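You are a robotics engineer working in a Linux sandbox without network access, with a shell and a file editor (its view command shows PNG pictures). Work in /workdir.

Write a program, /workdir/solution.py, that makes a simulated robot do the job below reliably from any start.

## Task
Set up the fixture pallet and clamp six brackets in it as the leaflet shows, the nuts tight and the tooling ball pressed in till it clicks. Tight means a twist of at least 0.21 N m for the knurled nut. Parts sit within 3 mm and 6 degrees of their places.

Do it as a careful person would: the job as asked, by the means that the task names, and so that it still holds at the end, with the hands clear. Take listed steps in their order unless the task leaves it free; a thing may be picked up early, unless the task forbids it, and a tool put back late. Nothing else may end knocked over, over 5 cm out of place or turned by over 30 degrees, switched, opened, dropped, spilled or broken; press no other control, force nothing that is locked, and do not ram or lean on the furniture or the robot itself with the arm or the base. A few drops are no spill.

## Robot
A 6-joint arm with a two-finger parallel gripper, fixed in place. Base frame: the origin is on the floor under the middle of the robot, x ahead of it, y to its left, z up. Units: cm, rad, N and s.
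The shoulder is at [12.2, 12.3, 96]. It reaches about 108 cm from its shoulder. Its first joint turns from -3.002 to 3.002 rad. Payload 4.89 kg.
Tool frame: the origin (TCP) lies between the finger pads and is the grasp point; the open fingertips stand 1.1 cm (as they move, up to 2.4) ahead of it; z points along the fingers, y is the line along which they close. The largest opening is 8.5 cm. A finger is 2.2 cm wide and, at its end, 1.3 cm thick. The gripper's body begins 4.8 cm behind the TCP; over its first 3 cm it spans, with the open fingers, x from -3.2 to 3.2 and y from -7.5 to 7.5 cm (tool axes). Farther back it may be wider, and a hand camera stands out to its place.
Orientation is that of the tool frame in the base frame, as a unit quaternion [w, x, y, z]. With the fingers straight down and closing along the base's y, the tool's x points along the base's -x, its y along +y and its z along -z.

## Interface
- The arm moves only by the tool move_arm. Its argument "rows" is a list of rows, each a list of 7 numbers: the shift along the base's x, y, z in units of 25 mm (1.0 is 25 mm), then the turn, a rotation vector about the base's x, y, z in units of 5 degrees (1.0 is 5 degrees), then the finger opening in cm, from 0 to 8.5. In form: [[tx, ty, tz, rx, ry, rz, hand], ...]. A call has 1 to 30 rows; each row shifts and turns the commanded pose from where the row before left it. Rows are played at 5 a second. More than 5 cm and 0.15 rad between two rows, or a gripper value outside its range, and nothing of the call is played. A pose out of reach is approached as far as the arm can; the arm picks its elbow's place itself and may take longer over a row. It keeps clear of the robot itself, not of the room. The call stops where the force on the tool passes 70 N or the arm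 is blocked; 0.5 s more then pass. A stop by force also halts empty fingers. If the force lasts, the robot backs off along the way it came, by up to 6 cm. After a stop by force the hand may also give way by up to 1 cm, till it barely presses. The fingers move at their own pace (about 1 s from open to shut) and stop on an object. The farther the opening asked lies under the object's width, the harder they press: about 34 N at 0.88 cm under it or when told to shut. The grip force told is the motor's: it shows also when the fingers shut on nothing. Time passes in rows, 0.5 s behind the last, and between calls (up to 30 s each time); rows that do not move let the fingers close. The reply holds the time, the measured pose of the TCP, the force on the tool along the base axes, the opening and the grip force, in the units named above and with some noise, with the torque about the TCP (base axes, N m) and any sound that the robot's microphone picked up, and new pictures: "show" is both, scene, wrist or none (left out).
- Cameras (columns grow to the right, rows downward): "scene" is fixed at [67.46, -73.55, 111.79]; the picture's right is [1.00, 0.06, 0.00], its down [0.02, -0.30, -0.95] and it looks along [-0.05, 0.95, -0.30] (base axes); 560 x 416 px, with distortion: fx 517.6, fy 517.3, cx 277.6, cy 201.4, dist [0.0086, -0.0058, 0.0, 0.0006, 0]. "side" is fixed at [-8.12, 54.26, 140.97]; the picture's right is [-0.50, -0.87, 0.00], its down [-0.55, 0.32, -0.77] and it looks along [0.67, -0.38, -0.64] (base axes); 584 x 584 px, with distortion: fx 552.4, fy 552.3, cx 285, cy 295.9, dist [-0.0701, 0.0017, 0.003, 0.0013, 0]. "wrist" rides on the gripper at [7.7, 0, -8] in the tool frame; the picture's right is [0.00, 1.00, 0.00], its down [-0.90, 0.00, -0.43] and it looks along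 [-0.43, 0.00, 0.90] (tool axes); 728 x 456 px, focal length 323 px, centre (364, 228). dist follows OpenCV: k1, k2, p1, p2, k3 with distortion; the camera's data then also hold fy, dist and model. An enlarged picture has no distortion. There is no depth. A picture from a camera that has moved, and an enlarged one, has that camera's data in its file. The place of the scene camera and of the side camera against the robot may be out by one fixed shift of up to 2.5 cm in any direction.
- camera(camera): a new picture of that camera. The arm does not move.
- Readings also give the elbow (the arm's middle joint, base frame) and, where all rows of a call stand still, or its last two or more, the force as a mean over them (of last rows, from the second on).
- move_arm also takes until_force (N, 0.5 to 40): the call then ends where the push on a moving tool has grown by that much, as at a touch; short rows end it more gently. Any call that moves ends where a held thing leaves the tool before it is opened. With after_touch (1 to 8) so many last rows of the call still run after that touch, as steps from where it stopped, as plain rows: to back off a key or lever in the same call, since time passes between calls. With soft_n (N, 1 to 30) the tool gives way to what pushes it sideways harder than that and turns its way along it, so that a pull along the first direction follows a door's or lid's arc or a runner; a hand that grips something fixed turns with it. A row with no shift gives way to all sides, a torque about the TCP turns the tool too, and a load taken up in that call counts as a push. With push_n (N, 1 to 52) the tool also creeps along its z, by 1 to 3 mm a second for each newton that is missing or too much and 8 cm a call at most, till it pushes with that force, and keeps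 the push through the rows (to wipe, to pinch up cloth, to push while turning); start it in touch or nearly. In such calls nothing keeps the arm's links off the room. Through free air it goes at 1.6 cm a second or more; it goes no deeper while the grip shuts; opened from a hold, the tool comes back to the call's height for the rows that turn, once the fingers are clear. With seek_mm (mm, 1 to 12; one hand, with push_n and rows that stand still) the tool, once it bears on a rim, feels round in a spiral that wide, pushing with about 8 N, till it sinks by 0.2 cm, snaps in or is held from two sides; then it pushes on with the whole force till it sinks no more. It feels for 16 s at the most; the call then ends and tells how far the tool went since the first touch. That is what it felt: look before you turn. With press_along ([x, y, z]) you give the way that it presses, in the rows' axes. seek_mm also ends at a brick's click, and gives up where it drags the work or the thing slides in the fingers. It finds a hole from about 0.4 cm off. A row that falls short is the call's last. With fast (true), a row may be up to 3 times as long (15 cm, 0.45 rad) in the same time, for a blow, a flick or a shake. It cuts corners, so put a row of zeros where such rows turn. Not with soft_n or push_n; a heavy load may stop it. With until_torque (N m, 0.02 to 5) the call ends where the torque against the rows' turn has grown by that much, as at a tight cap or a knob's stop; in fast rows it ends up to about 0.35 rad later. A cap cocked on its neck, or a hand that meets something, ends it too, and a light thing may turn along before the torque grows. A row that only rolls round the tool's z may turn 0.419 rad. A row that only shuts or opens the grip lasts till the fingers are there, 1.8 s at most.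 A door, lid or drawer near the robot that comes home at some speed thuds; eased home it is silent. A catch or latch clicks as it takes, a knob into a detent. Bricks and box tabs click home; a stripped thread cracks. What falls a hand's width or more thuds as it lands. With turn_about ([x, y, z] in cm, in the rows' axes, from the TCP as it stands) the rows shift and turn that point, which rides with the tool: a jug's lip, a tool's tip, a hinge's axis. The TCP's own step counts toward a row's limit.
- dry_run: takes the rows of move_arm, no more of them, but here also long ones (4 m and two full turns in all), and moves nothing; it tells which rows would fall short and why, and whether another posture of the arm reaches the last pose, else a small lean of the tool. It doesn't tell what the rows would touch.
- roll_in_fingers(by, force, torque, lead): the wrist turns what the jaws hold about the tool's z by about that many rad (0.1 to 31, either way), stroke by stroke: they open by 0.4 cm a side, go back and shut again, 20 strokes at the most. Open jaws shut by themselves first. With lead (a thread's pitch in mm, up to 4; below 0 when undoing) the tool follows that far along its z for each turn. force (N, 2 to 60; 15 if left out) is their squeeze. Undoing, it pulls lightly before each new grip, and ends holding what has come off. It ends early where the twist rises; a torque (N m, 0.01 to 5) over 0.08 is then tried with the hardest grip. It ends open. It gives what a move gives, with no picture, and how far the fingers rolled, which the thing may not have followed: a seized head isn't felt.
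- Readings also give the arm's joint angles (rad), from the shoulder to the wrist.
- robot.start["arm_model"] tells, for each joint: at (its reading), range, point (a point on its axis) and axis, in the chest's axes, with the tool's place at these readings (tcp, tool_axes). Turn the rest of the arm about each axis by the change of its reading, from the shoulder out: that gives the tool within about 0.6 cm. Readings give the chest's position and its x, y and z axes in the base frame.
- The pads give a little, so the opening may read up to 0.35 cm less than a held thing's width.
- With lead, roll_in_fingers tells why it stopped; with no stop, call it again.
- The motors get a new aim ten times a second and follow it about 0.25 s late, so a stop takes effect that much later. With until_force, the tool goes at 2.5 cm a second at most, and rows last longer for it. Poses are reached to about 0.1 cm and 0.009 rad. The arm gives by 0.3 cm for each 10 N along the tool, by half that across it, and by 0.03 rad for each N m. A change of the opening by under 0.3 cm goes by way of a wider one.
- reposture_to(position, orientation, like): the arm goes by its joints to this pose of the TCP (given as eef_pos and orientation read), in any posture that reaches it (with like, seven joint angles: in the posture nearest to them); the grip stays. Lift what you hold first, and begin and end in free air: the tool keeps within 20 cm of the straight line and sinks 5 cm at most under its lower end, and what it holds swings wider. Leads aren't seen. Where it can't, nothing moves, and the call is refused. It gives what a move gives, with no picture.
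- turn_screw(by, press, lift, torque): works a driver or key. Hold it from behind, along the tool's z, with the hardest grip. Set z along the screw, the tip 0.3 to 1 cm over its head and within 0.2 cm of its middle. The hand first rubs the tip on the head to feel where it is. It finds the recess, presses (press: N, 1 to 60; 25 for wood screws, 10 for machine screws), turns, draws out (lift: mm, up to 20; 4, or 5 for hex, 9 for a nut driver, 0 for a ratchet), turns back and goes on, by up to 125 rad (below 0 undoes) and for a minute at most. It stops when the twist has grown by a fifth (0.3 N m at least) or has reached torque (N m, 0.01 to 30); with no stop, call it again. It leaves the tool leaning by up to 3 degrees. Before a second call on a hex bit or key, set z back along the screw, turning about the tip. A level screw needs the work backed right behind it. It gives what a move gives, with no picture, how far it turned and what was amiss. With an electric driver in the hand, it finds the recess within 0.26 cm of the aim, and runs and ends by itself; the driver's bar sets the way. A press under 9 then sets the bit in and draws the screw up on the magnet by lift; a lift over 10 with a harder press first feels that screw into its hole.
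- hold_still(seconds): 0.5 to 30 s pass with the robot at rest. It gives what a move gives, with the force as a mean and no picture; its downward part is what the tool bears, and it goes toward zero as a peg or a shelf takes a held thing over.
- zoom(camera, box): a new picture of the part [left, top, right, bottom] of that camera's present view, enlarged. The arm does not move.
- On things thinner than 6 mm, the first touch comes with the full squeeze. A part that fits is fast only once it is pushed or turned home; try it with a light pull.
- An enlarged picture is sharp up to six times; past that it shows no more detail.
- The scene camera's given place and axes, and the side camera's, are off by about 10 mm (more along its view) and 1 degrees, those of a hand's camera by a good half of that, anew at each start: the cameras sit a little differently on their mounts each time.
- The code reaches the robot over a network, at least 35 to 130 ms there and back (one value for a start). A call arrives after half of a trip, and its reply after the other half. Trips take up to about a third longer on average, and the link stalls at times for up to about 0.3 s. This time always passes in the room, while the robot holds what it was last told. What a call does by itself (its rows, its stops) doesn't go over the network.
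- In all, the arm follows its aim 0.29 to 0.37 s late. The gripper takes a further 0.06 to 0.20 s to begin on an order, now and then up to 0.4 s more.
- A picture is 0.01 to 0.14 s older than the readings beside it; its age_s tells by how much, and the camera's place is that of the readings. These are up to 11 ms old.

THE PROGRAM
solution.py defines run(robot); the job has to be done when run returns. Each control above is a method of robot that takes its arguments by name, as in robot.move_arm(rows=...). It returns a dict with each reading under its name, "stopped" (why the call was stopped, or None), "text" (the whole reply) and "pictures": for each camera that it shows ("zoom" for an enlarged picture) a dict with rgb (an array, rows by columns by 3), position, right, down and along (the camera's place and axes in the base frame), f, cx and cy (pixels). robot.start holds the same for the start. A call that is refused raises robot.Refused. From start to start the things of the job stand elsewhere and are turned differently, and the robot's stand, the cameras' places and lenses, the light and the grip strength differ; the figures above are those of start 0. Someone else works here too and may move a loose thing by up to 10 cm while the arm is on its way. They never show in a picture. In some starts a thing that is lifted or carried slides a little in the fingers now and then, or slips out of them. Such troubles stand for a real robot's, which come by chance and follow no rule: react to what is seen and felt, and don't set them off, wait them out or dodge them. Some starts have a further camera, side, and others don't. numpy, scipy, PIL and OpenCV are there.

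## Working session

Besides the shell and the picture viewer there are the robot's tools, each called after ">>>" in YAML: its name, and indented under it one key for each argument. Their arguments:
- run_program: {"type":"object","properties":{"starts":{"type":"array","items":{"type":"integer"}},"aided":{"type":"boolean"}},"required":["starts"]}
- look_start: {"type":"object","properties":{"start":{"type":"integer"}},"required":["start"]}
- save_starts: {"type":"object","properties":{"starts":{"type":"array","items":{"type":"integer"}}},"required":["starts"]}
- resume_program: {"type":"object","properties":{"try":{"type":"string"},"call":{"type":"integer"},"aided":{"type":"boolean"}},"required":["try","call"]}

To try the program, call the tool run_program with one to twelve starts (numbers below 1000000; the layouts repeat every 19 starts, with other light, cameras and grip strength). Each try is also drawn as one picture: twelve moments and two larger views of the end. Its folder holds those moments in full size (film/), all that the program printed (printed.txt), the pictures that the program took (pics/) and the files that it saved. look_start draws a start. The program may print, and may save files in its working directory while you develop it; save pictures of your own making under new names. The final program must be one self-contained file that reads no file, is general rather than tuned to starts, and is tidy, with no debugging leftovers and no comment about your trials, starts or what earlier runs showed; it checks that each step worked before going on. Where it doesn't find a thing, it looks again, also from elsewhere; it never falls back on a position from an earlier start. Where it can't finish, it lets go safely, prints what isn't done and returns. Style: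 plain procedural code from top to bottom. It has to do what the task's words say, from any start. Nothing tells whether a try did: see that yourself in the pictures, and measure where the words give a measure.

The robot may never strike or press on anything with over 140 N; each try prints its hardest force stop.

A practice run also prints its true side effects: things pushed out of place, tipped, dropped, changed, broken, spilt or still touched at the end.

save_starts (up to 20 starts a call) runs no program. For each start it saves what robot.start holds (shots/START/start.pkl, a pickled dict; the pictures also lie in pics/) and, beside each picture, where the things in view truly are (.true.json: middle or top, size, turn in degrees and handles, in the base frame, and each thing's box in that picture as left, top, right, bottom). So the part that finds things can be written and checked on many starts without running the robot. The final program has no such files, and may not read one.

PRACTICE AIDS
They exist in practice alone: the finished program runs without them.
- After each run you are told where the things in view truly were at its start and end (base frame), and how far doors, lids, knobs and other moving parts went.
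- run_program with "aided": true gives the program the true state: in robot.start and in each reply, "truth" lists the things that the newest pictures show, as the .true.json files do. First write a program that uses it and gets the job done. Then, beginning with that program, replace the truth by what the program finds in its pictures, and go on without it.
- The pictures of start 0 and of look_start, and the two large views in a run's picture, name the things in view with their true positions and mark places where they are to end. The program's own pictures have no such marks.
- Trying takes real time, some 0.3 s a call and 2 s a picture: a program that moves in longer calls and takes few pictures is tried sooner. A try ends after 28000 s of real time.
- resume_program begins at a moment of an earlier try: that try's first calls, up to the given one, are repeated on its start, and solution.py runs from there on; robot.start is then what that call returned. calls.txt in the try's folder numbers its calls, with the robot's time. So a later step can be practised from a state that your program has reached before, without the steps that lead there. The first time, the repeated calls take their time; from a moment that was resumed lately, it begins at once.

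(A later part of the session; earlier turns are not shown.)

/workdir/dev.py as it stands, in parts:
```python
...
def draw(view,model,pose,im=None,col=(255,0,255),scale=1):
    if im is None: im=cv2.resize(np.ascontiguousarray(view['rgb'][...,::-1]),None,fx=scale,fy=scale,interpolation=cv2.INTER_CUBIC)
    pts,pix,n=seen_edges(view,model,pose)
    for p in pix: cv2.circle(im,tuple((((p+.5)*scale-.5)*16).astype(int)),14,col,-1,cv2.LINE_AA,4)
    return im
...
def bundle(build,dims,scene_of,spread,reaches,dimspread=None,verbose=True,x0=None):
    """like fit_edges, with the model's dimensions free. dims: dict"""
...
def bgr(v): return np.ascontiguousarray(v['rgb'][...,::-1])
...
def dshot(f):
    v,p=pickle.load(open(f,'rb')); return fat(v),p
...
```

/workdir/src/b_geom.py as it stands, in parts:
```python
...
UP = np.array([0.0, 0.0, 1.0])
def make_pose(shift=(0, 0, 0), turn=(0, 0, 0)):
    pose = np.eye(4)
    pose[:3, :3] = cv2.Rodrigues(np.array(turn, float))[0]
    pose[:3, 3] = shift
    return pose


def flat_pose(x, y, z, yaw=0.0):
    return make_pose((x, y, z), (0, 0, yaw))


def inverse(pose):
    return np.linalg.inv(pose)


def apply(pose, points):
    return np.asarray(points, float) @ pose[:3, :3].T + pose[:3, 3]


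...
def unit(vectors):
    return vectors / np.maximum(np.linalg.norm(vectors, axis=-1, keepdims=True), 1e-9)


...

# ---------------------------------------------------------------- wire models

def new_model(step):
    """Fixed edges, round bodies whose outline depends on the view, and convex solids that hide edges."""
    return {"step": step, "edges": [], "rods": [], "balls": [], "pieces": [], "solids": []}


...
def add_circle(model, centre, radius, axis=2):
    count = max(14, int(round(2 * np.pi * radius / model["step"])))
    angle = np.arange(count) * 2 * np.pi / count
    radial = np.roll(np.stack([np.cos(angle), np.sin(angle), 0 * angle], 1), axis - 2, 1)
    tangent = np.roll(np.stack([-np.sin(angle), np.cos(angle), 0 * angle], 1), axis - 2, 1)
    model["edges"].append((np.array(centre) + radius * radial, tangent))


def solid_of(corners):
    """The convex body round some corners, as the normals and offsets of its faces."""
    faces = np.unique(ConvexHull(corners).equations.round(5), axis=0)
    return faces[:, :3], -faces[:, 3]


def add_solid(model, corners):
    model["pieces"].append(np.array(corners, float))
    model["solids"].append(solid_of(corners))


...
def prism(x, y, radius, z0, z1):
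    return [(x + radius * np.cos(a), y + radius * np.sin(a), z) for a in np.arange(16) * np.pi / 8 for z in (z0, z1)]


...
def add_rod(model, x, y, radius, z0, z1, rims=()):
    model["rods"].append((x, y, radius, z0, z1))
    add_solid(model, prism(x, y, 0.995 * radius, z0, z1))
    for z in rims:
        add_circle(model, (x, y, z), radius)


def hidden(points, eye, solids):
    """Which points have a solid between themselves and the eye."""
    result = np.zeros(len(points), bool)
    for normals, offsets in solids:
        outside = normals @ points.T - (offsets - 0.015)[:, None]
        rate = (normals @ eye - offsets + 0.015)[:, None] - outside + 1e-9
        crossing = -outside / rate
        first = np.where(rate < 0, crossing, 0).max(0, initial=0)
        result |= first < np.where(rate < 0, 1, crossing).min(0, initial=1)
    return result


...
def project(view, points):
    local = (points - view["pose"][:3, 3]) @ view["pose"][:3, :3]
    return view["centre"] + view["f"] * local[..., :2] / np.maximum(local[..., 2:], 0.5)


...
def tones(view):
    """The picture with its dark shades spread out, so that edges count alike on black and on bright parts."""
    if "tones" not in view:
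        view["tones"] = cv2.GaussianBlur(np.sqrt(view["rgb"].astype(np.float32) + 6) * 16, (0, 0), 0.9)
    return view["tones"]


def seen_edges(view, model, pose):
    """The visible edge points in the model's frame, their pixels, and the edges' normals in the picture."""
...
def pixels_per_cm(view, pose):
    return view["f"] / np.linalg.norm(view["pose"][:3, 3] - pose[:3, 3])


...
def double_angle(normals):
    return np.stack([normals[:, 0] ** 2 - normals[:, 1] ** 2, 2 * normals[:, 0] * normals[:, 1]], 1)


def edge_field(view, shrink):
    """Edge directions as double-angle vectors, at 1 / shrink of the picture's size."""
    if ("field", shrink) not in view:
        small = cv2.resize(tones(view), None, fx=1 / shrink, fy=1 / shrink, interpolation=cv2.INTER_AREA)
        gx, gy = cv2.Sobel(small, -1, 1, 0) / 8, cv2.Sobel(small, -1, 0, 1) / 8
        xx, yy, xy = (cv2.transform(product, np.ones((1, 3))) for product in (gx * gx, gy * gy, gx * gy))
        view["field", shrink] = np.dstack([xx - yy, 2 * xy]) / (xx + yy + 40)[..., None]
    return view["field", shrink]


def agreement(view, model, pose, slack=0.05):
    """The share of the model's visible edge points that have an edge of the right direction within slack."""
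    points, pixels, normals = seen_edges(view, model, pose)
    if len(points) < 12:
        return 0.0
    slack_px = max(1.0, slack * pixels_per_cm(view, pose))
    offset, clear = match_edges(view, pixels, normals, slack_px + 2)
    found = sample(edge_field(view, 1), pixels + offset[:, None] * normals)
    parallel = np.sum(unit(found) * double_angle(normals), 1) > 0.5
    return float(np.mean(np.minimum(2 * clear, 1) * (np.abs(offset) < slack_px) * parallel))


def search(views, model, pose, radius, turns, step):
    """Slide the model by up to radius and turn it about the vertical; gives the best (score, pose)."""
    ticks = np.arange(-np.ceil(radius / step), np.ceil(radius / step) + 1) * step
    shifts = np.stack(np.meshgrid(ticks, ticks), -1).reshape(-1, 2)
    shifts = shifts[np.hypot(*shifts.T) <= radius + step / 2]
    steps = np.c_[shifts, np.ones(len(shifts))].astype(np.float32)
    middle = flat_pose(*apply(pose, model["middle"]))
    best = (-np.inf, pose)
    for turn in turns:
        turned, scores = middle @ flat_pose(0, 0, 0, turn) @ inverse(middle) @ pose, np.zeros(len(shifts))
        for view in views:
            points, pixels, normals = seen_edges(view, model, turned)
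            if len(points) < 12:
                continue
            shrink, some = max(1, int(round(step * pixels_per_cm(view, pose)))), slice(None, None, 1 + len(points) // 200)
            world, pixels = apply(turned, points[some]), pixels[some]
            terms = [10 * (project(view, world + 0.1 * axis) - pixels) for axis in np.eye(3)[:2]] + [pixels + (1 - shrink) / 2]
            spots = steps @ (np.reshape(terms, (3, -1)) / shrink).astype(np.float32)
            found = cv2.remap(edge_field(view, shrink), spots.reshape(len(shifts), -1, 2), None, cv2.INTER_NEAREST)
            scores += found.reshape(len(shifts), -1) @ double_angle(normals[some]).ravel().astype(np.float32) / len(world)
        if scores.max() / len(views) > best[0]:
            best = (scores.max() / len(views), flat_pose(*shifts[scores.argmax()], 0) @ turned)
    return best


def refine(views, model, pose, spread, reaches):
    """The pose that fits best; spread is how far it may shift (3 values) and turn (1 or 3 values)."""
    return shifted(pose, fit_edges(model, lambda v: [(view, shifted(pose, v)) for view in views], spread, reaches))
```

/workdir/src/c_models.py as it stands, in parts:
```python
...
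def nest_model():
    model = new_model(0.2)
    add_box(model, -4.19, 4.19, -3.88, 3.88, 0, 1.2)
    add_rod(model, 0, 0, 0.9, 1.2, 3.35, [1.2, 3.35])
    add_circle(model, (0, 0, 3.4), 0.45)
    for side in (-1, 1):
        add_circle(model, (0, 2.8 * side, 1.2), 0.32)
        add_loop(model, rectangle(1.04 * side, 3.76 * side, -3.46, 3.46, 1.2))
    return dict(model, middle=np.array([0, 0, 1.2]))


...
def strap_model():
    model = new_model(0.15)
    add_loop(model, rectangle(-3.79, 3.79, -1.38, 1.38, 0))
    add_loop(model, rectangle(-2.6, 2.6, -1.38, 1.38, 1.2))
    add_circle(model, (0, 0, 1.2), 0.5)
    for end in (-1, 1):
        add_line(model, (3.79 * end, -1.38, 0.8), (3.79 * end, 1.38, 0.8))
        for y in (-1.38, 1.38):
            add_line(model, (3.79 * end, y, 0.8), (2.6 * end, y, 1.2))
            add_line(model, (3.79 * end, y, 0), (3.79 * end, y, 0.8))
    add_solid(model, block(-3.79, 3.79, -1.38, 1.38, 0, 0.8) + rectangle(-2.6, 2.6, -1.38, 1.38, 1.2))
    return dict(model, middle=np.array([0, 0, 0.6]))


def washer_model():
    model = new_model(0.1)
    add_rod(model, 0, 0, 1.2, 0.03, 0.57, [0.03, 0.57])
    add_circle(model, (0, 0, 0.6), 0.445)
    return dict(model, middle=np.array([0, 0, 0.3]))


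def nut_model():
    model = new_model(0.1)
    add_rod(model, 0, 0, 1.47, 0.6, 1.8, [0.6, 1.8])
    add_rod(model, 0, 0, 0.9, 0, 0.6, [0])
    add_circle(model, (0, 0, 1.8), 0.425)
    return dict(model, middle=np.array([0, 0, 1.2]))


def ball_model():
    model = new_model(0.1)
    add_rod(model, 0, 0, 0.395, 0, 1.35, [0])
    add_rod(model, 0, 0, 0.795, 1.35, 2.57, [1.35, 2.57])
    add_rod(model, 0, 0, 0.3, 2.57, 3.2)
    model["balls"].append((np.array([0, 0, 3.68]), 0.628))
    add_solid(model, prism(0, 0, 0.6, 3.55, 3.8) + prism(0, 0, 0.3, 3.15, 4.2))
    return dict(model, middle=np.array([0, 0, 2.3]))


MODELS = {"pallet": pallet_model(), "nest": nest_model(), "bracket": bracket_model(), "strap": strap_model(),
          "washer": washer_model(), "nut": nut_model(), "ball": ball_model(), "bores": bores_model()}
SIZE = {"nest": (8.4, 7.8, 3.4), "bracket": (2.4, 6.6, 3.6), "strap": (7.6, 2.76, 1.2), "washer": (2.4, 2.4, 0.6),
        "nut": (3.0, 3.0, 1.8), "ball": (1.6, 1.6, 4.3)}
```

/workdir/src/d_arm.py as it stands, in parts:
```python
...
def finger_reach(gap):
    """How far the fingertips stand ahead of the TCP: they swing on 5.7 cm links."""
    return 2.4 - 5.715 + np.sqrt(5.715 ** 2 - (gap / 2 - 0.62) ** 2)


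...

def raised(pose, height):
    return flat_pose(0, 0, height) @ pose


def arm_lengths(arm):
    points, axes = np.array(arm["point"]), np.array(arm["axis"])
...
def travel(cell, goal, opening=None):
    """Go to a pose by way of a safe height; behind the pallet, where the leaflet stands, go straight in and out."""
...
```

View /tmp/m.png

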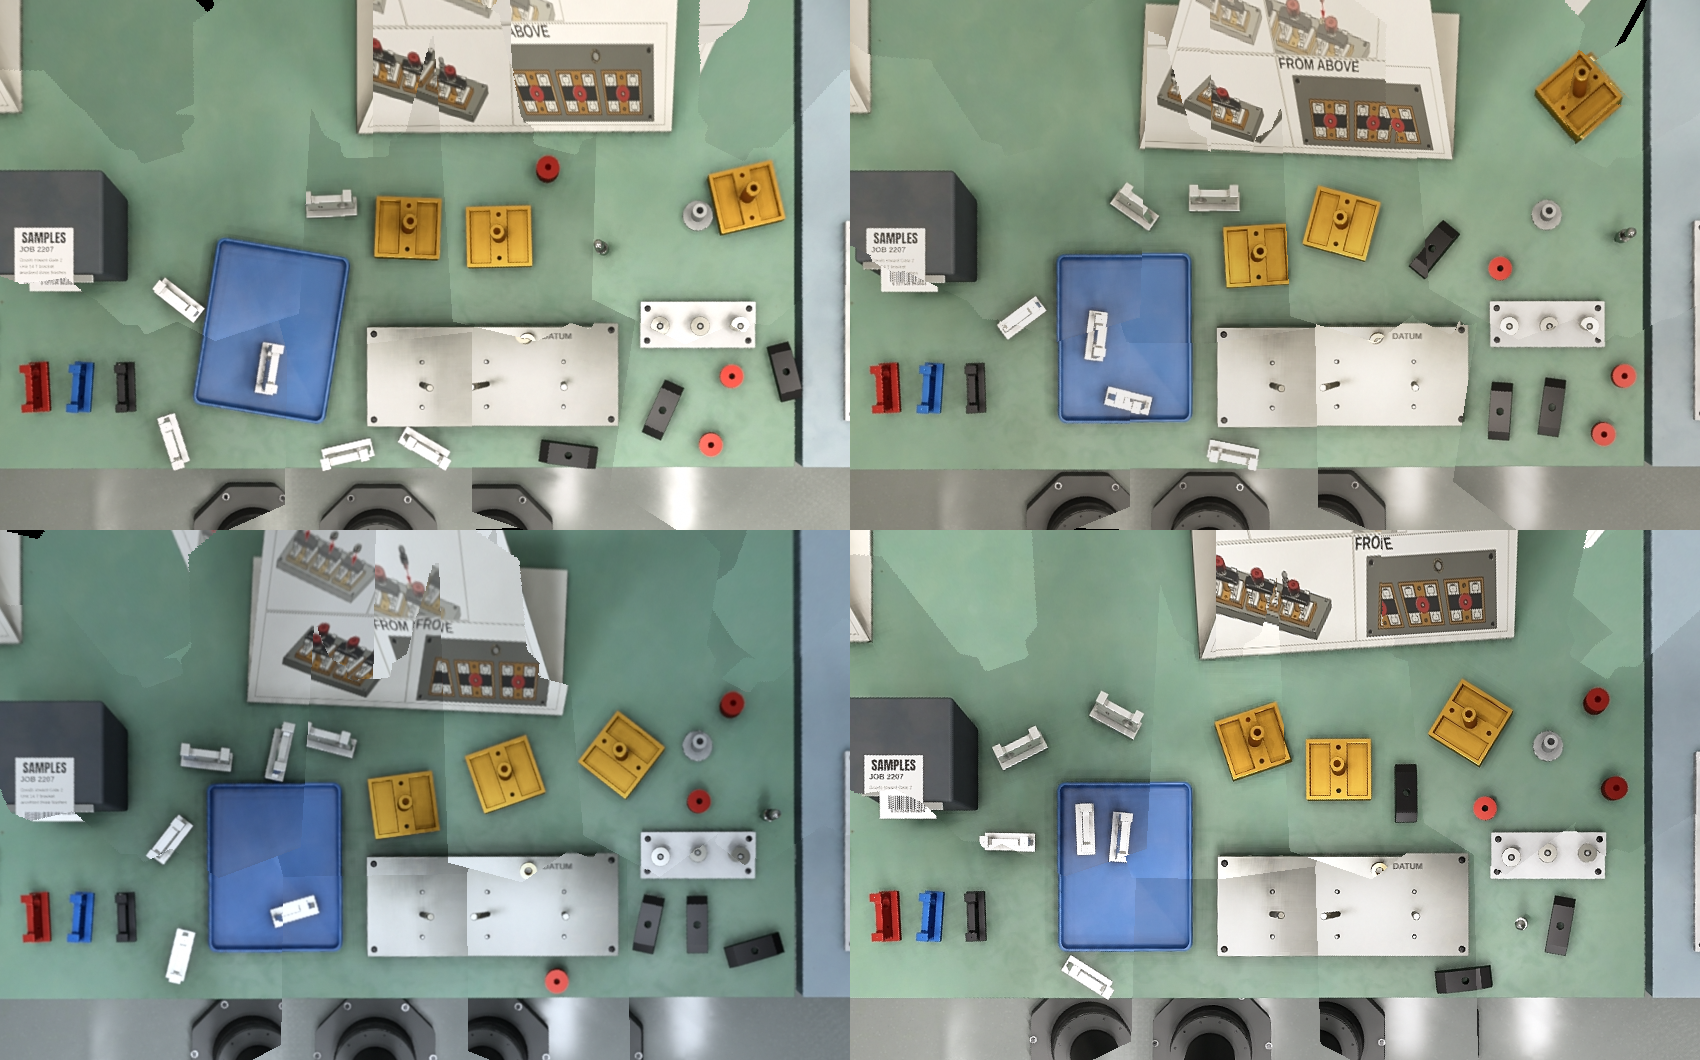

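```bash
cd /workdir; for k in nest bracket strap washer nut ball; do echo -n "$k look: "; grep -h "look $k \[" runs/017_*/log.txt | sed 's/.*\] \(0\.[0-9]*\|1\.00\) moved.*/\1/' | sort | awk '{a[NR]=$1} END{print a[1],a[2],a[3],a[4],a[int(NR/10)+1],a[int(NR/2)],a[NR],NR}'; echo -n "$k seat: "; awk -v k=$k '/== /{p=$3} /seat \[/{if(p==k) print $NF}' runs/017_*/log.txt | sort | awk '{a[NR]=$1} END{print a[1],a[2],a[3],a[4],a[int(NR/10)+1],a[int(NR/2)],a[NR],NR}'; done; ls runs/016_start5 | grep -v '^d0' ; grep -h ROLL runs/016_start5/log.txt | cut -c1-420 | head -4; grep -A3 'ROLL.*rose' runs/016_start5/log.txt | grep seat
```

```text
nest look: 0.58 0.90 0.92 0.92 0.92 0.95 0.99 41
nest seat: 0.71 0.89 0.91 0.91 0.91 0.93 0.98 31
bracket look: 0.63 0.64 0.66 0.68 0.72 0.84 0.95 96
bracket seat: 0.85 0.87 0.88 0.89 0.89 0.93 0.98 60
strap look: 0.74 0.75 0.76 0.77 0.77 0.87 1.00 36
strap seat: 0.50 0.56 0.78 0.87 0.78 0.92 0.96 27
washer look: 0.55 0.60 0.68 0.74 0.74 0.90 0.99 37
washer seat: 0.69 0.80 0.90 0.90 0.90 0.92 0.93 27
nut look: 0.55 0.60 0.67 0.68 0.68 0.73 0.90 31
nut seat: 0.61 0.62 0.63 0.63 0.63 0.65 0.69 20
ball look: 0.71 0.82 0.83 0.84 0.71 0.84 0.87 8
ball seat: 0.69 0.70 0.71 0.73 0.69 0.71 0.78 7
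calls.txt
film
film.png
log.txt
pics
printed.txt
solution.py
survey1.pkl
survey2.pkl
survey3.pkl
survey4.pkl
survey5.pkl
survey6.pkl
 399      ROLL ['eef_pos: [47.86, 45.22, 84.72]', 'wrist_force: [-0.3, 0.5, -1.0]', 'mean force: [-0.04, 0.19, -0.09]', 'wrist_torque: [0.01, 0.03, -0.01]', 'finger_gap: 4.41', 'grip_force: 0.0', 'fingers rolled: 18.5', 'strokes: 7']
 400      ROLL ['eef_pos: [47.84, 45.15, 84.4]', 'wrist_force: [0.1, -0.2, -0.2]', 'mean force: [0.22, 0.06, -0.16]', 'wrist_torque: [-0.02, -0.01, 0.02]', 'finger_gap: 4.41', 'grip_force: 0.1', 'fingers rolled: 15.708', 'strokes: 6']
 401      ROLL ['eef_pos: [47.82, 45.13, 84.42]', 'wrist_force: [0.3, 0.5, -0.1]', 'mean force: [-0.02, 0.13, -0.15]', 'wrist_torque: [0.0, 0.02, 0.0]', 'finger_gap: 4.41', 'grip_force: 0.1', 'fingers rolled: 0.0', 'strokes: 2', 'stopped: the twist at the wrist rose to the torque asked for']
 419      ROLL ['eef_pos: [54.65, 38.4, 84.7]', 'wrist_force: [1.1, 0.3, -1.4]', 'mean force: [-0.22, 0.07, -0.31]', 'wrist_torque: [-0.05, -0.02, 0.01]', 'finger_gap: 4.41', 'grip_force: 0.0', 'fingers rolled: 18.675', 'strokes: 7']
 404    seat [0.01 0.   0.02 0.   0.   0.  ] 0.62
 423    seat [-0.02  0.02 -0.06  0.    0.   -0.  ] 0.64
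 445    seat [-0.03  0.   -0.03  0.    0.   -0.  ] 0.58
```

```bash
cd /workdir; cat > t16.py <<'E'
from dev import *
def build(rs,zs0,zc0,zc1,rc,zb,rb,rn):
    model = new_model(0.1)
    add_rod(model, 0, 0, rs, zs0, 1.35, [zs0])
    add_rod(model, 0, 0, rc, zc0, zc1, [zc0, zc1])
    add_rod(model, 0, 0, rn, 2.57, 3.2)
    model["balls"].append((np.array([0, 0, zb]), rb))
    add_solid(model, prism(0, 0, 0.6, 3.55, 3.8) + prism(0, 0, 0.3, 3.15, 4.2))
    return dict(model, middle=np.array([0, 0, 2.3]))
fs=sorted(glob.glob('runs/017_*/d*_ball_*.pkl')); print(len(fs))
ims=[]
for f in fs[:9]:
    v,p=dshot(f); im=draw(v,MODELS['ball'],p); c=project(v,apply(p,(0,0,2.1))).astype(int)
    a=cv2.copyMakeBorder(bgr(v),200,200,200,200,0)[c[1]+30:c[1]+370,c[0]+100:c[0]+300]; b=cv2.copyMakeBorder(im,200,200,200,200,0)[c[1]+30:c[1]+370,c[0]+100:c[0]+300]
    ims.append(np.vstack([a,b])); print(f)
cv2.imwrite('/tmp/m.png',np.hstack(ims))
E
python3 t16.py
```

```text
23
runs/017_start20/d0475_ball_look.pkl
runs/017_start20/d0484_ball_held.pkl
runs/017_start20/d0491_ball_seat.pkl
runs/017_start25/d0413_ball_look.pkl
runs/017_start25/d0420_ball_held.pkl
runs/017_start25/d0427_ball_seat.pkl
runs/017_start28/d0370_ball_look.pkl
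runs/017_start28/d0380_ball_held.pkl
runs/017_start28/d0387_ball_seat.pkl
```

View /tmp/m.png

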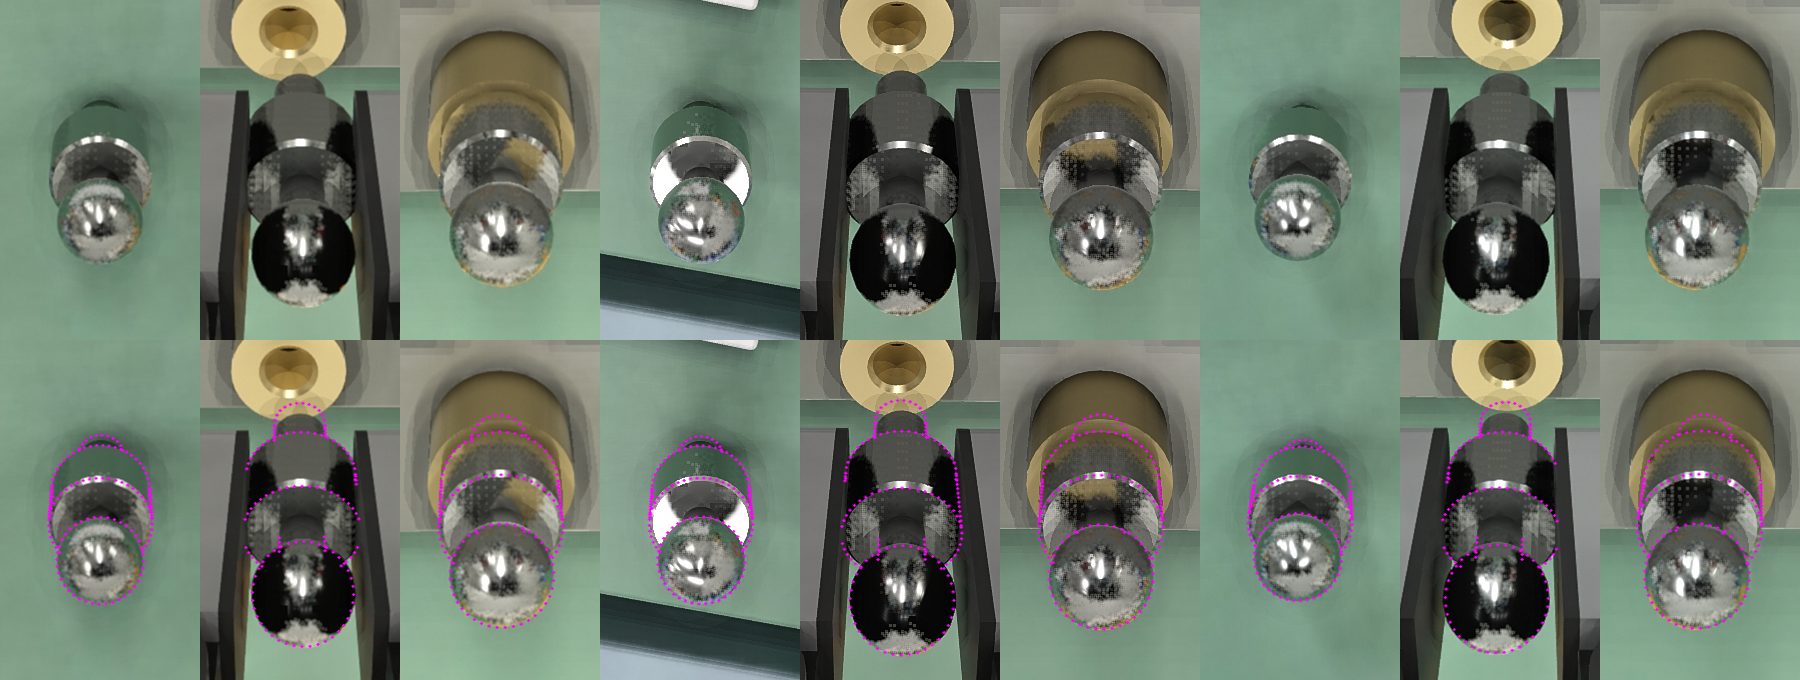

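```bash
cd /workdir; cat > t16.py <<'E'
from dev import *
def build(rs,zs0,zc0,zc1,zc2,rc,rc2,zb,rb):
    model = new_model(0.1)
    add_rod(model, 0, 0, rs, zs0, zs0+1.1, [zs0])
    add_rod(model, 0, 0, rc, zc0, zc1, [zc0, zc1])
    add_circle(model,(0,0,zc2),rc2)
    add_rod(model, 0, 0, 0.3, 2.6, 3.2)
    model["balls"].append((np.array([0, 0, zb]), rb))
    add_solid(model, prism(0, 0, 0.6, 3.55, 3.8) + prism(0, 0, 0.3, 3.15, 4.2))
    return dict(model, middle=np.array([0, 0, 2.3]))
fs=sorted(glob.glob('runs/017_*/d*_ball_look.pkl')+glob.glob('runs/017_*/d*_ball_held.pkl')); S=[];sp=[]
for f in fs:
    v,p=dshot(f)
    if 'held' in f:
        c=apply(p,(0,0,2.5)); p=flat_pose(*(c-[0,0,2.5-.3])); sp+=[.3,.3,.15]
    else: sp+=[.3,.3,.01]
    S.append((v,p))
def scene(x): return [(v,flat_pose(*x[3*k:3*k+3])@p) for k,(v,p) in enumerate(S)]
m,x=bundle(build,dict(rs=.39,zs0=.15,zc0=1.4,zc1=2.5,zc2=2.6,rc=.8,rc2=.7,zb=3.68,rb=.63),scene,sp,(.15,.12,.08,.05,.04,.04),dimspread=dict(rs=.02,rc=.02))
print(x.reshape(-1,3).T)
ims=[]
for v,p in scene(x)[:8]:
    print('%.2f'%agreement(v,m,p,.04),end=' ')
    im=draw(v,m,p); c=project(v,apply(p,(0,0,2.1))).astype(int)
    ims.append(cv2.copyMakeBorder(im,200,200,200,200,0)[c[1]+30:c[1]+370,c[0]+100:c[0]+300])
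cv2.imwrite('/tmp/m.png',np.hstack(ims))
E
python3 t16.py
```

```text
{'rs': '0.398+-0.006', 'zs0': '0.157+-0.076', 'zc0': '1.312+-0.069', 'zc1': '2.441+-0.063', 'zc2': '2.522+-0.063', 'rc': '0.792+-0.004', 'rc2': '0.734+-0.004', 'zb': '3.648+-0.058', 'rb': '0.623+-0.004'} median miss px 0.36
[[ 0.022  0.017  0.014 -0.019  0.024 -0.048  0.024 -0.059  0.016  0.151  0.019  0.009  0.027 -0.045  0.013  0.044]
 [ 0.013 -0.037 -0.009 -0.041  0.005 -0.024 -0.005 -0.071 -0.001 -0.004 -0.002 -0.004  0.01  -0.006  0.     0.01 ]
 [-0.     0.028  0.    -0.031  0.    -0.038 -0.     0.003 -0.     0.009  0.    -0.034 -0.    -0.07   0.     0.015]]
0.87 0.35 0.78 0.44 0.86 0.41 0.87 0.35 
```

View /tmp/m.png

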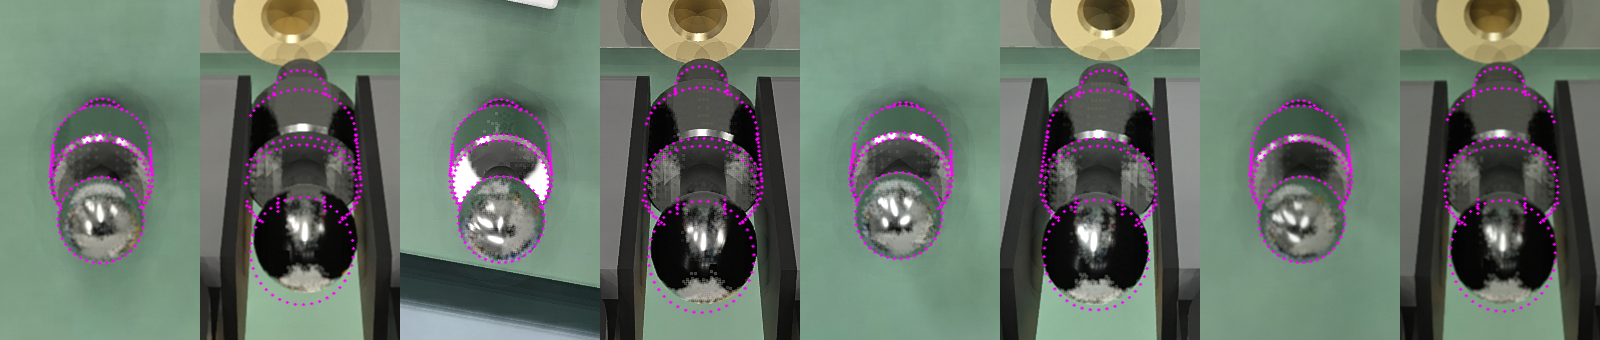

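```bash
cd /workdir; sed -i 's/p=flat_pose(\*(c-\[0,0,2.5-.3\])); sp+=\[.3,.3,.15\]/p=flat_pose(*(c-[0,0,2.5-.05])); sp+=[.3,.3,.3]/' t16.py; python3 t16.py; grep -h -B8 -A8 'SLID' runs/017_start20/log.txt | tail -16 | cut -c1-170
```

```text
{'rs': '0.394+-0.005', 'zs0': '0.115+-0.085', 'zc0': '1.201+-0.078', 'zc1': '2.533+-0.072', 'zc2': '2.495+-0.072', 'rc': '0.761+-0.004', 'rc2': '0.738+-0.005', 'zb': '3.638+-0.066', 'rb': '0.622+-0.004'} median miss px 0.58
[[ 0.036 -0.041  0.028 -0.048  0.037 -0.064  0.042 -0.053  0.037  0.021  0.038 -0.023  0.041 -0.042  0.025 -0.101]
 [ 0.023 -0.04  -0.017 -0.035  0.01  -0.074 -0.009 -0.049 -0.002  0.007 -0.001 -0.014  0.015 -0.041  0.021 -0.001]
 [-0.     0.063  0.     0.064 -0.     0.122 -0.     0.087 -0.    -0.025  0.     0.019 -0.     0.071 -0.     0.129]]
0.88 0.79 0.82 0.87 0.81 0.79 0.85 0.82  350    plan washer [27.6   7.7  -0.66 45.08] cost 3.40 fit True open 3.9 lean 0 posture [15.18  0.09]
 352    look washer [27.53  7.79 -0.65 45.08] 0.88 moved [ 0.01  0.11  0.01 -0.  ] 
--
 453    seat [-0.01  0.03  0.59  0.    0.   -0.  ] 0.66
 453 == nut [ 9.6 -0.   5.6 90. ] sim 730 real 975
 455    look nut [36.79 15.03 -2.2  45.08] 0.71 moved [-0.03  0.05 -0.    0.  ] 
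 467    held 0.70 [ 0.01 -0.02  0.06  0.2   1.    0.02] 
 470    lower 8 True from [-0.06 -0.01] to [ 0.03  0.05  0.56  0.15  0.09 -0.14] [0.4, -0.6, 0.4]
 473    seat [-0.03  0.01  0.65  0.    0.    0.  ] 0.61
 473 == ball [ 4.8   6.    0.25 90.  ] sim 759 real 1012
 475    look ball [26.54 14.2  -2.2  45.08] 0.87 moved [-0.01  0.03 -0.   -0.  ] 
 484    held 0.65 [-0.12  0.07  0.37  0.42  3.01 -0.01] SLID
 487    lower 8 True from [-0.06 -0.04] to [ 0.04  0.11  0.14  0.07  0.01 -0.  ] [1.0, 0.1, -1.7]
 488      !! move_arm stopped in row 14: the force on the tool changed by as much as was asked; the commanded pose now lies on the row's line, as far along as the tool go
 491    seat [-0.01  0.01 -0.14  0.    0.   -0.  ] 0.78
 492 END real 1047
```

View /tmp/m.png

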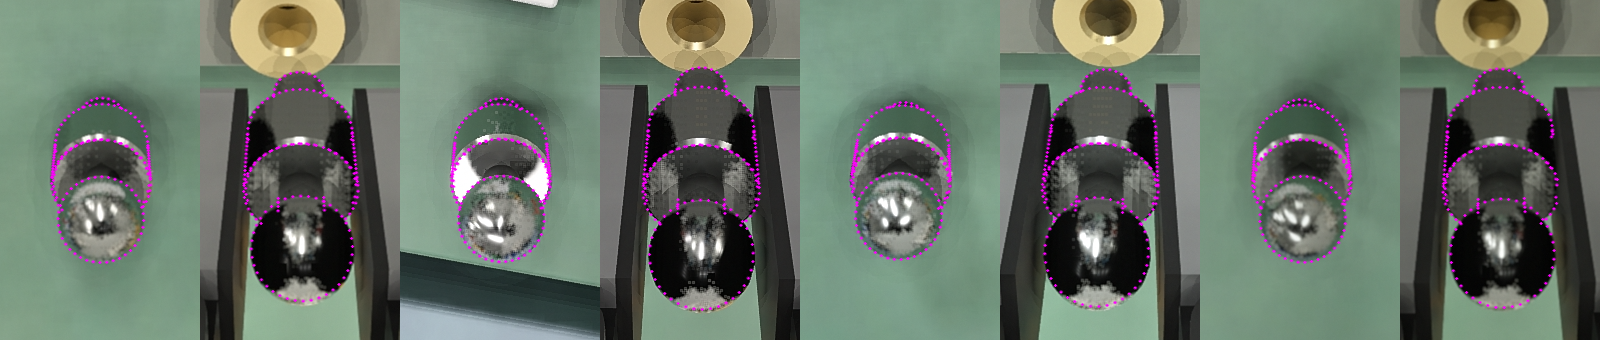

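```bash
cd /workdir; cat > t16.py <<'E'
from dev import *
def build(rs,zs0,zc0,zc1,ch,rc,rc2,zb,rb):
    model = new_model(0.1)
    add_rod(model, 0, 0, rs, zs0, zs0+1.1, [zs0])
    add_rod(model, 0, 0, rc, zc0, zc1, [zc0, zc1])
    add_circle(model,(0,0,zc1+ch),rc2)
    add_rod(model, 0, 0, 0.3, 2.45, 3.0)
    model["balls"].append((np.array([0, 0, zb]), rb))
    add_solid(model, prism(0, 0, 0.6, zb-.13, zb+.13) + prism(0, 0, 0.3, zb-.52, zb+.52))
    return dict(model, middle=np.array([0, 0, 2.3]))
S=[]
for d in sorted(glob.glob('runs/017_*')):
    h=sorted(glob.glob(d+'/d*_ball_held.pkl')); l=sorted(glob.glob(d+'/d*_ball_look.pkl'))
    if len(h)==1 and len(l)==1: S.append((dshot(l[0]),dshot(h[0])))
def scene(x):
    out=[]
    for k,((v,p),(w,q)) in enumerate(S):
        R=v['tool'][:3,:3]; d=np.array([x[4*k],x[4*k+1],0])
        out.append((v,flat_pose(*(R@d))@p))
        held=make_pose((x[4*k]+x[4*k+3],x[4*k+2],finger_reach(1.57)-.52+2.0),(0,np.pi,0))
        out.append((w,w['tool']@held))
    return out
print(len(S))
for dz in (0,-.15,-.3):
    x0=np.tile([-dz*.5,0,0,0],len(S))*0
    m,x=bundle(build,dict(rs=.39,zs0=.1,zc0=1.31+dz,zc1=2.44+dz,ch=.07,rc=.795,rc2=.73,zb=3.65+dz,rb=.625),scene,[.3,.3,.1,.04]*len(S),(.15,.12,.08,.05,.04,.04),dimspread=dict(rs=.02,rc=.005,rc2=.01,ch=.01))
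    print(x.reshape(-1,4).T); print(np.round([agreement(v,m,p,.04) for v,p in scene(x)],2))
ims=[]
for v,p in scene(x)[:8]:
    im=draw(v,m,p); c=project(v,apply(p,(0,0,2.1))).astype(int)
    ims.append(cv2.copyMakeBorder(im,200,200,200,200,0)[c[1]+30:c[1]+370,c[0]+100:c[0]+300])
cv2.imwrite('/tmp/m.png',np.hstack(ims))
E
python3 t16.py
```

```text
6
{'rs': '0.392+-0.007', 'zs0': '0.142+-0.047', 'zc0': '1.298+-0.041', 'zc1': '2.426+-0.036', 'ch': '0.071+-0.007', 'rc': '0.794+-0.003', 'rc2': '0.735+-0.003', 'zb': '3.628+-0.031', 'rb': '0.622+-0.003'} median miss px 0.35
[[-0.035 -0.025 -0.035 -0.035 -0.039 -0.019]
 [-0.003  0.    -0.007 -0.001 -0.001  0.002]
 [-0.003 -0.002  0.011  0.006 -0.002  0.013]
 [-0.039 -0.001 -0.021 -0.008 -0.047  0.053]]
[0.84 0.76 0.77 0.73 0.86 0.74 0.87 0.73 0.81 0.74 0.82 0.68]
{'rs': '0.392+-0.007', 'zs0': '0.132+-0.047', 'zc0': '1.288+-0.041', 'zc1': '2.417+-0.036', 'ch': '0.071+-0.007', 'rc': '0.794+-0.003', 'rc2': '0.735+-0.003', 'zb': '3.621+-0.031', 'rb': '0.623+-0.003'} median miss px 0.35
[[-0.04  -0.03  -0.039 -0.039 -0.044 -0.023]
 [-0.004  0.001 -0.007 -0.001 -0.001  0.002]
 [-0.003 -0.001  0.011  0.006 -0.002  0.013]
 [-0.041 -0.003 -0.023 -0.01  -0.048  0.05 ]]
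[0.84 0.78 0.77 0.73 0.86 0.75 0.87 0.73 0.81 0.74 0.81 0.67]
{'rs': '0.397+-0.013', 'zs0': '-0.051+-0.060', 'zc0': '0.957+-0.049', 'zc1': '2.104+-0.043', 'ch': '0.071+-0.008', 'rc': '0.797+-0.003', 'rc2': '0.734+-0.004', 'zb': '3.090+-0.039', 'rb': '0.665+-0.004'} median miss px 0.73
[[-0.176 -0.172 -0.168 -0.181 -0.183 -0.147]
 [-0.011  0.003 -0.015  0.006 -0.003  0.008]
 [ 0.007 -0.017  0.031 -0.004  0.042 -0.006]
 [ 0.005  0.011 -0.003  0.014  0.003  0.035]]
[0.77 0.43 0.75 0.46 0.77 0.53 0.76 0.42 0.72 0.41 0.74 0.5 ]
```

```bash
cd /workdir; cp -r src src_v1
python3 - <<'E'
import re
def sub(f,a,b):
    s=open(f).read(); assert s.count(a)==1,(f,a,s.count(a)); open(f,'w').write(s.replace(a,b))
f='src/b_geom.py'
s=open(f).read()
i=s.index('def edge_field'); j=s.index('def agreement')
s=s[:i]+'''def edge_field(view, shrink):
    """Edge directions as double-angle vectors, at 1 / shrink of the picture's size and within its focus, if any."""
    if ("field", shrink) not in view:
        small, focus = (cv2.resize(image, None, fx=1 / shrink, fy=1 / shrink, interpolation=cv2.INTER_AREA)
                        for image in (tones(view), view.get("focus", np.ones(view["rgb"].shape[:2], np.float32))))
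        gx, gy = cv2.Sobel(small, -1, 1, 0) / 8, cv2.Sobel(small, -1, 0, 1) / 8
        xx, yy, xy = (cv2.transform(product, np.ones((1, 3))) for product in (gx * gx, gy * gy, gx * gy))
        view["field", shrink] = np.dstack([xx - yy, 2 * xy]) * (focus / (xx + yy + 40))[..., None]
    return view["field", shrink]


'''+s[j:]
i=s.index('def search('); j=s.index('def refine')
s=s[:i]+'''def slide_scores(view, model, pose, shifts, step):
    """How well the model's edges suit the picture after each of many shifts, which lie about step apart."""
    points, _, normals = seen_edges(view, model, pose)
    if len(points) < 12:
        return np.zeros(len(shifts))
    shrink, some = max(1, int(round(step * pixels_per_cm(view, pose)))), slice(None, None, 1 + len(points) // 160)
    local = apply(inverse(view["pose"]) @ pose, points[some]).T.astype(np.float32)
    moves = (shifts @ view["pose"][:3, :3]).T.astype(np.float32)
    scale = np.float32(view["f"] / shrink) / (local[2] + moves[2][:, None])
    u, v = ((local[k] + moves[k][:, None]) * scale + np.float32((view["centre"][k] + 0.5) / shrink - 0.5) for k in (0, 1))
    found = cv2.remap(edge_field(view, shrink), u, v, cv2.INTER_NEAREST).reshape(len(shifts), -1)
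    return found @ double_angle(normals[some]).ravel().astype(np.float32) / local.shape[1]


def search(views, model, pose, radius, turns, step):
    """Slide the model by up to radius and turn it about the vertical; gives the best (score, pose)."""
    ticks = np.arange(-np.ceil(radius / step), np.ceil(radius / step) + 1) * step
    shifts = np.stack(np.meshgrid(ticks, ticks, 0), -1).reshape(-1, 3)
    shifts = shifts[np.linalg.norm(shifts, axis=1) <= radius + step / 2]
    middle, fits = flat_pose(*apply(pose, model["middle"])), []
    for turn in turns:
        turned = middle @ flat_pose(0, 0, 0, turn) @ inverse(middle) @ pose
        scores = np.mean([slide_scores(view, model, turned, shifts, step) for view in views], 0)
        fits.append((scores.max(), flat_pose(*shifts[scores.argmax()]) @ turned))
    return best_of(fits)


'''+s[j:]
s=s.replace('''# ---------------------------------------------------------------- wire models
''','''def best_of(scored):
    """The (score, thing) pair with the highest score."""
    return max(scored, key=lambda item: item[0])


# ---------------------------------------------------------------- wire models
''')
s=s.replace('''def hidden(points, eye, solids):''','''def points_on(pieces, spacing):
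    """The corners of some convex pieces and the points halfway between them, thinned out to a spacing."""
    points = np.vstack([((corners[:, None] + corners) / 2).reshape(-1, 3) for corners in pieces])
    return points[np.unique((points / spacing).round(), axis=0, return_index=True)[1]]


def hidden(points, eye, solids):''')
open(f,'w').write(s)

f='src/c_models.py'
sub(f,'''    add_circle(model, (0, 0, 3.4), 0.45)
    for side in (-1, 1):
        add_circle(model, (0, 2.8 * side, 1.2), 0.32)
''','''    add_hole(model, 0, 0, 0.45, 3.4)
    for side in (-1, 1):
        add_hole(model, 0, 2.8 * side, 0.32, 1.2)
''')
sub(f,"add_circle(model, (0, 0, 1.2), 0.5)","add_hole(model, 0, 0, 0.5, 1.2)")
sub(f,"add_circle(model, (0, 0, 0.6), 0.445)","add_hole(model, 0, 0, 0.445, 0.6)")
sub(f,"add_circle(model, (0, 0, 1.8), 0.425)","add_hole(model, 0, 0, 0.425, 1.8)")
s=open(f).read()
i=s.index('def ball_model'); j=s.index('MODELS =')
s=s[:i]+'''def ball_model():
    model = new_model(0.1)
    add_solid(model, prism(0, 0, 0.25, 0, 0.14))
    add_rod(model, 0, 0, 0.392, 0.14, 1.3, [0.14])
    add_rod(model, 0, 0, 0.795, 1.3, 2.43, [1.3, 2.43])
    add_circle(model, (0, 0, 2.5), 0.735)
    add_rod(model, 0, 0, 0.3, 2.5, 3.1)
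    model["balls"].append((np.array([0, 0, 3.63]), 0.623))
    add_solid(model, prism(0, 0, 0.6, 3.5, 3.76) + prism(0, 0, 0.3, 3.1, 4.15))
    return dict(model, middle=np.array([0, 0, 2.2]))


'''+s[j:]
s=s.rstrip('\n')+'''
POINTS = {kind: points_on(MODELS[kind]["pieces"], 0.5) for kind in SIZE}
ROUND = ("washer", "nut", "ball")


def middle_of(kind, pose):
    return apply(pose, MODELS[kind]["middle"])


def underside(kind, pose):
    """The height of a part's lowest point."""
    return min(apply(pose, corners)[:, 2].min() for corners in MODELS[kind]["pieces"])


def upright(pose):
    return pose[2, 2] > 0.9999


def turned_over(kind, pose):
    return pose @ make_pose((0, 0, SIZE[kind][2]), (np.pi, 0, 0))


def resting_pose(kind, pose, side, height):
    """The pose turned about the part's middle until a side of it is down, with that side at a height."""
    down, middle = pose[:3, :3] @ side, flat_pose(*middle_of(kind, pose))
    turn = unit(np.cross(UP, down)) * np.arccos(np.clip(-down[2], -1, 1))
    pose = middle @ make_pose(turn=turn) @ inverse(middle) @ pose
    return raised(pose, height - underside(kind, pose))


'''
open(f,'w').write(s)
sub('src/b_geom.py','''def solid_of(corners):''','''def add_hole(model, x, y, radius, height):
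    add_circle(model, (x, y, 0), radius)
    add_circle(model, (x, y, height), radius)


def solid_of(corners):''')
sub('src/b_geom.py','''def inverse(pose):''','''def raised(pose, height):
    return flat_pose(0, 0, height) @ pose


def inverse(pose):''')
sub('src/d_arm.py','''def raised(pose, height):
    return flat_pose(0, 0, height) @ pose


''','')
E
python3 - <<'E'
from dev import *
# resting_pose sign check
p=make_pose((1,2,3),(0.3,0.2,0.5)); q=resting_pose('bracket',p,-UP,74); print(q)
print({k:(len(v),underside(k,np.eye(4))) for k,v in POINTS.items()})
E
```

```text
[[ 0.875 -0.484  0.     1.416]
 [ 0.484  0.875 -0.     1.627]
 [-0.     0.     1.    74.   ]
 [ 0.     0.     0.     1.   ]]
{'nest': (89, np.float64(0.0)), 'bracket': (62, np.float64(0.0)), 'strap': (57, np.float64(0.0)), 'washer': (50, np.float64(0.03)), 'nut': (132, np.float64(0.0)), 'ball': (80, np.float64(0.0))}
```

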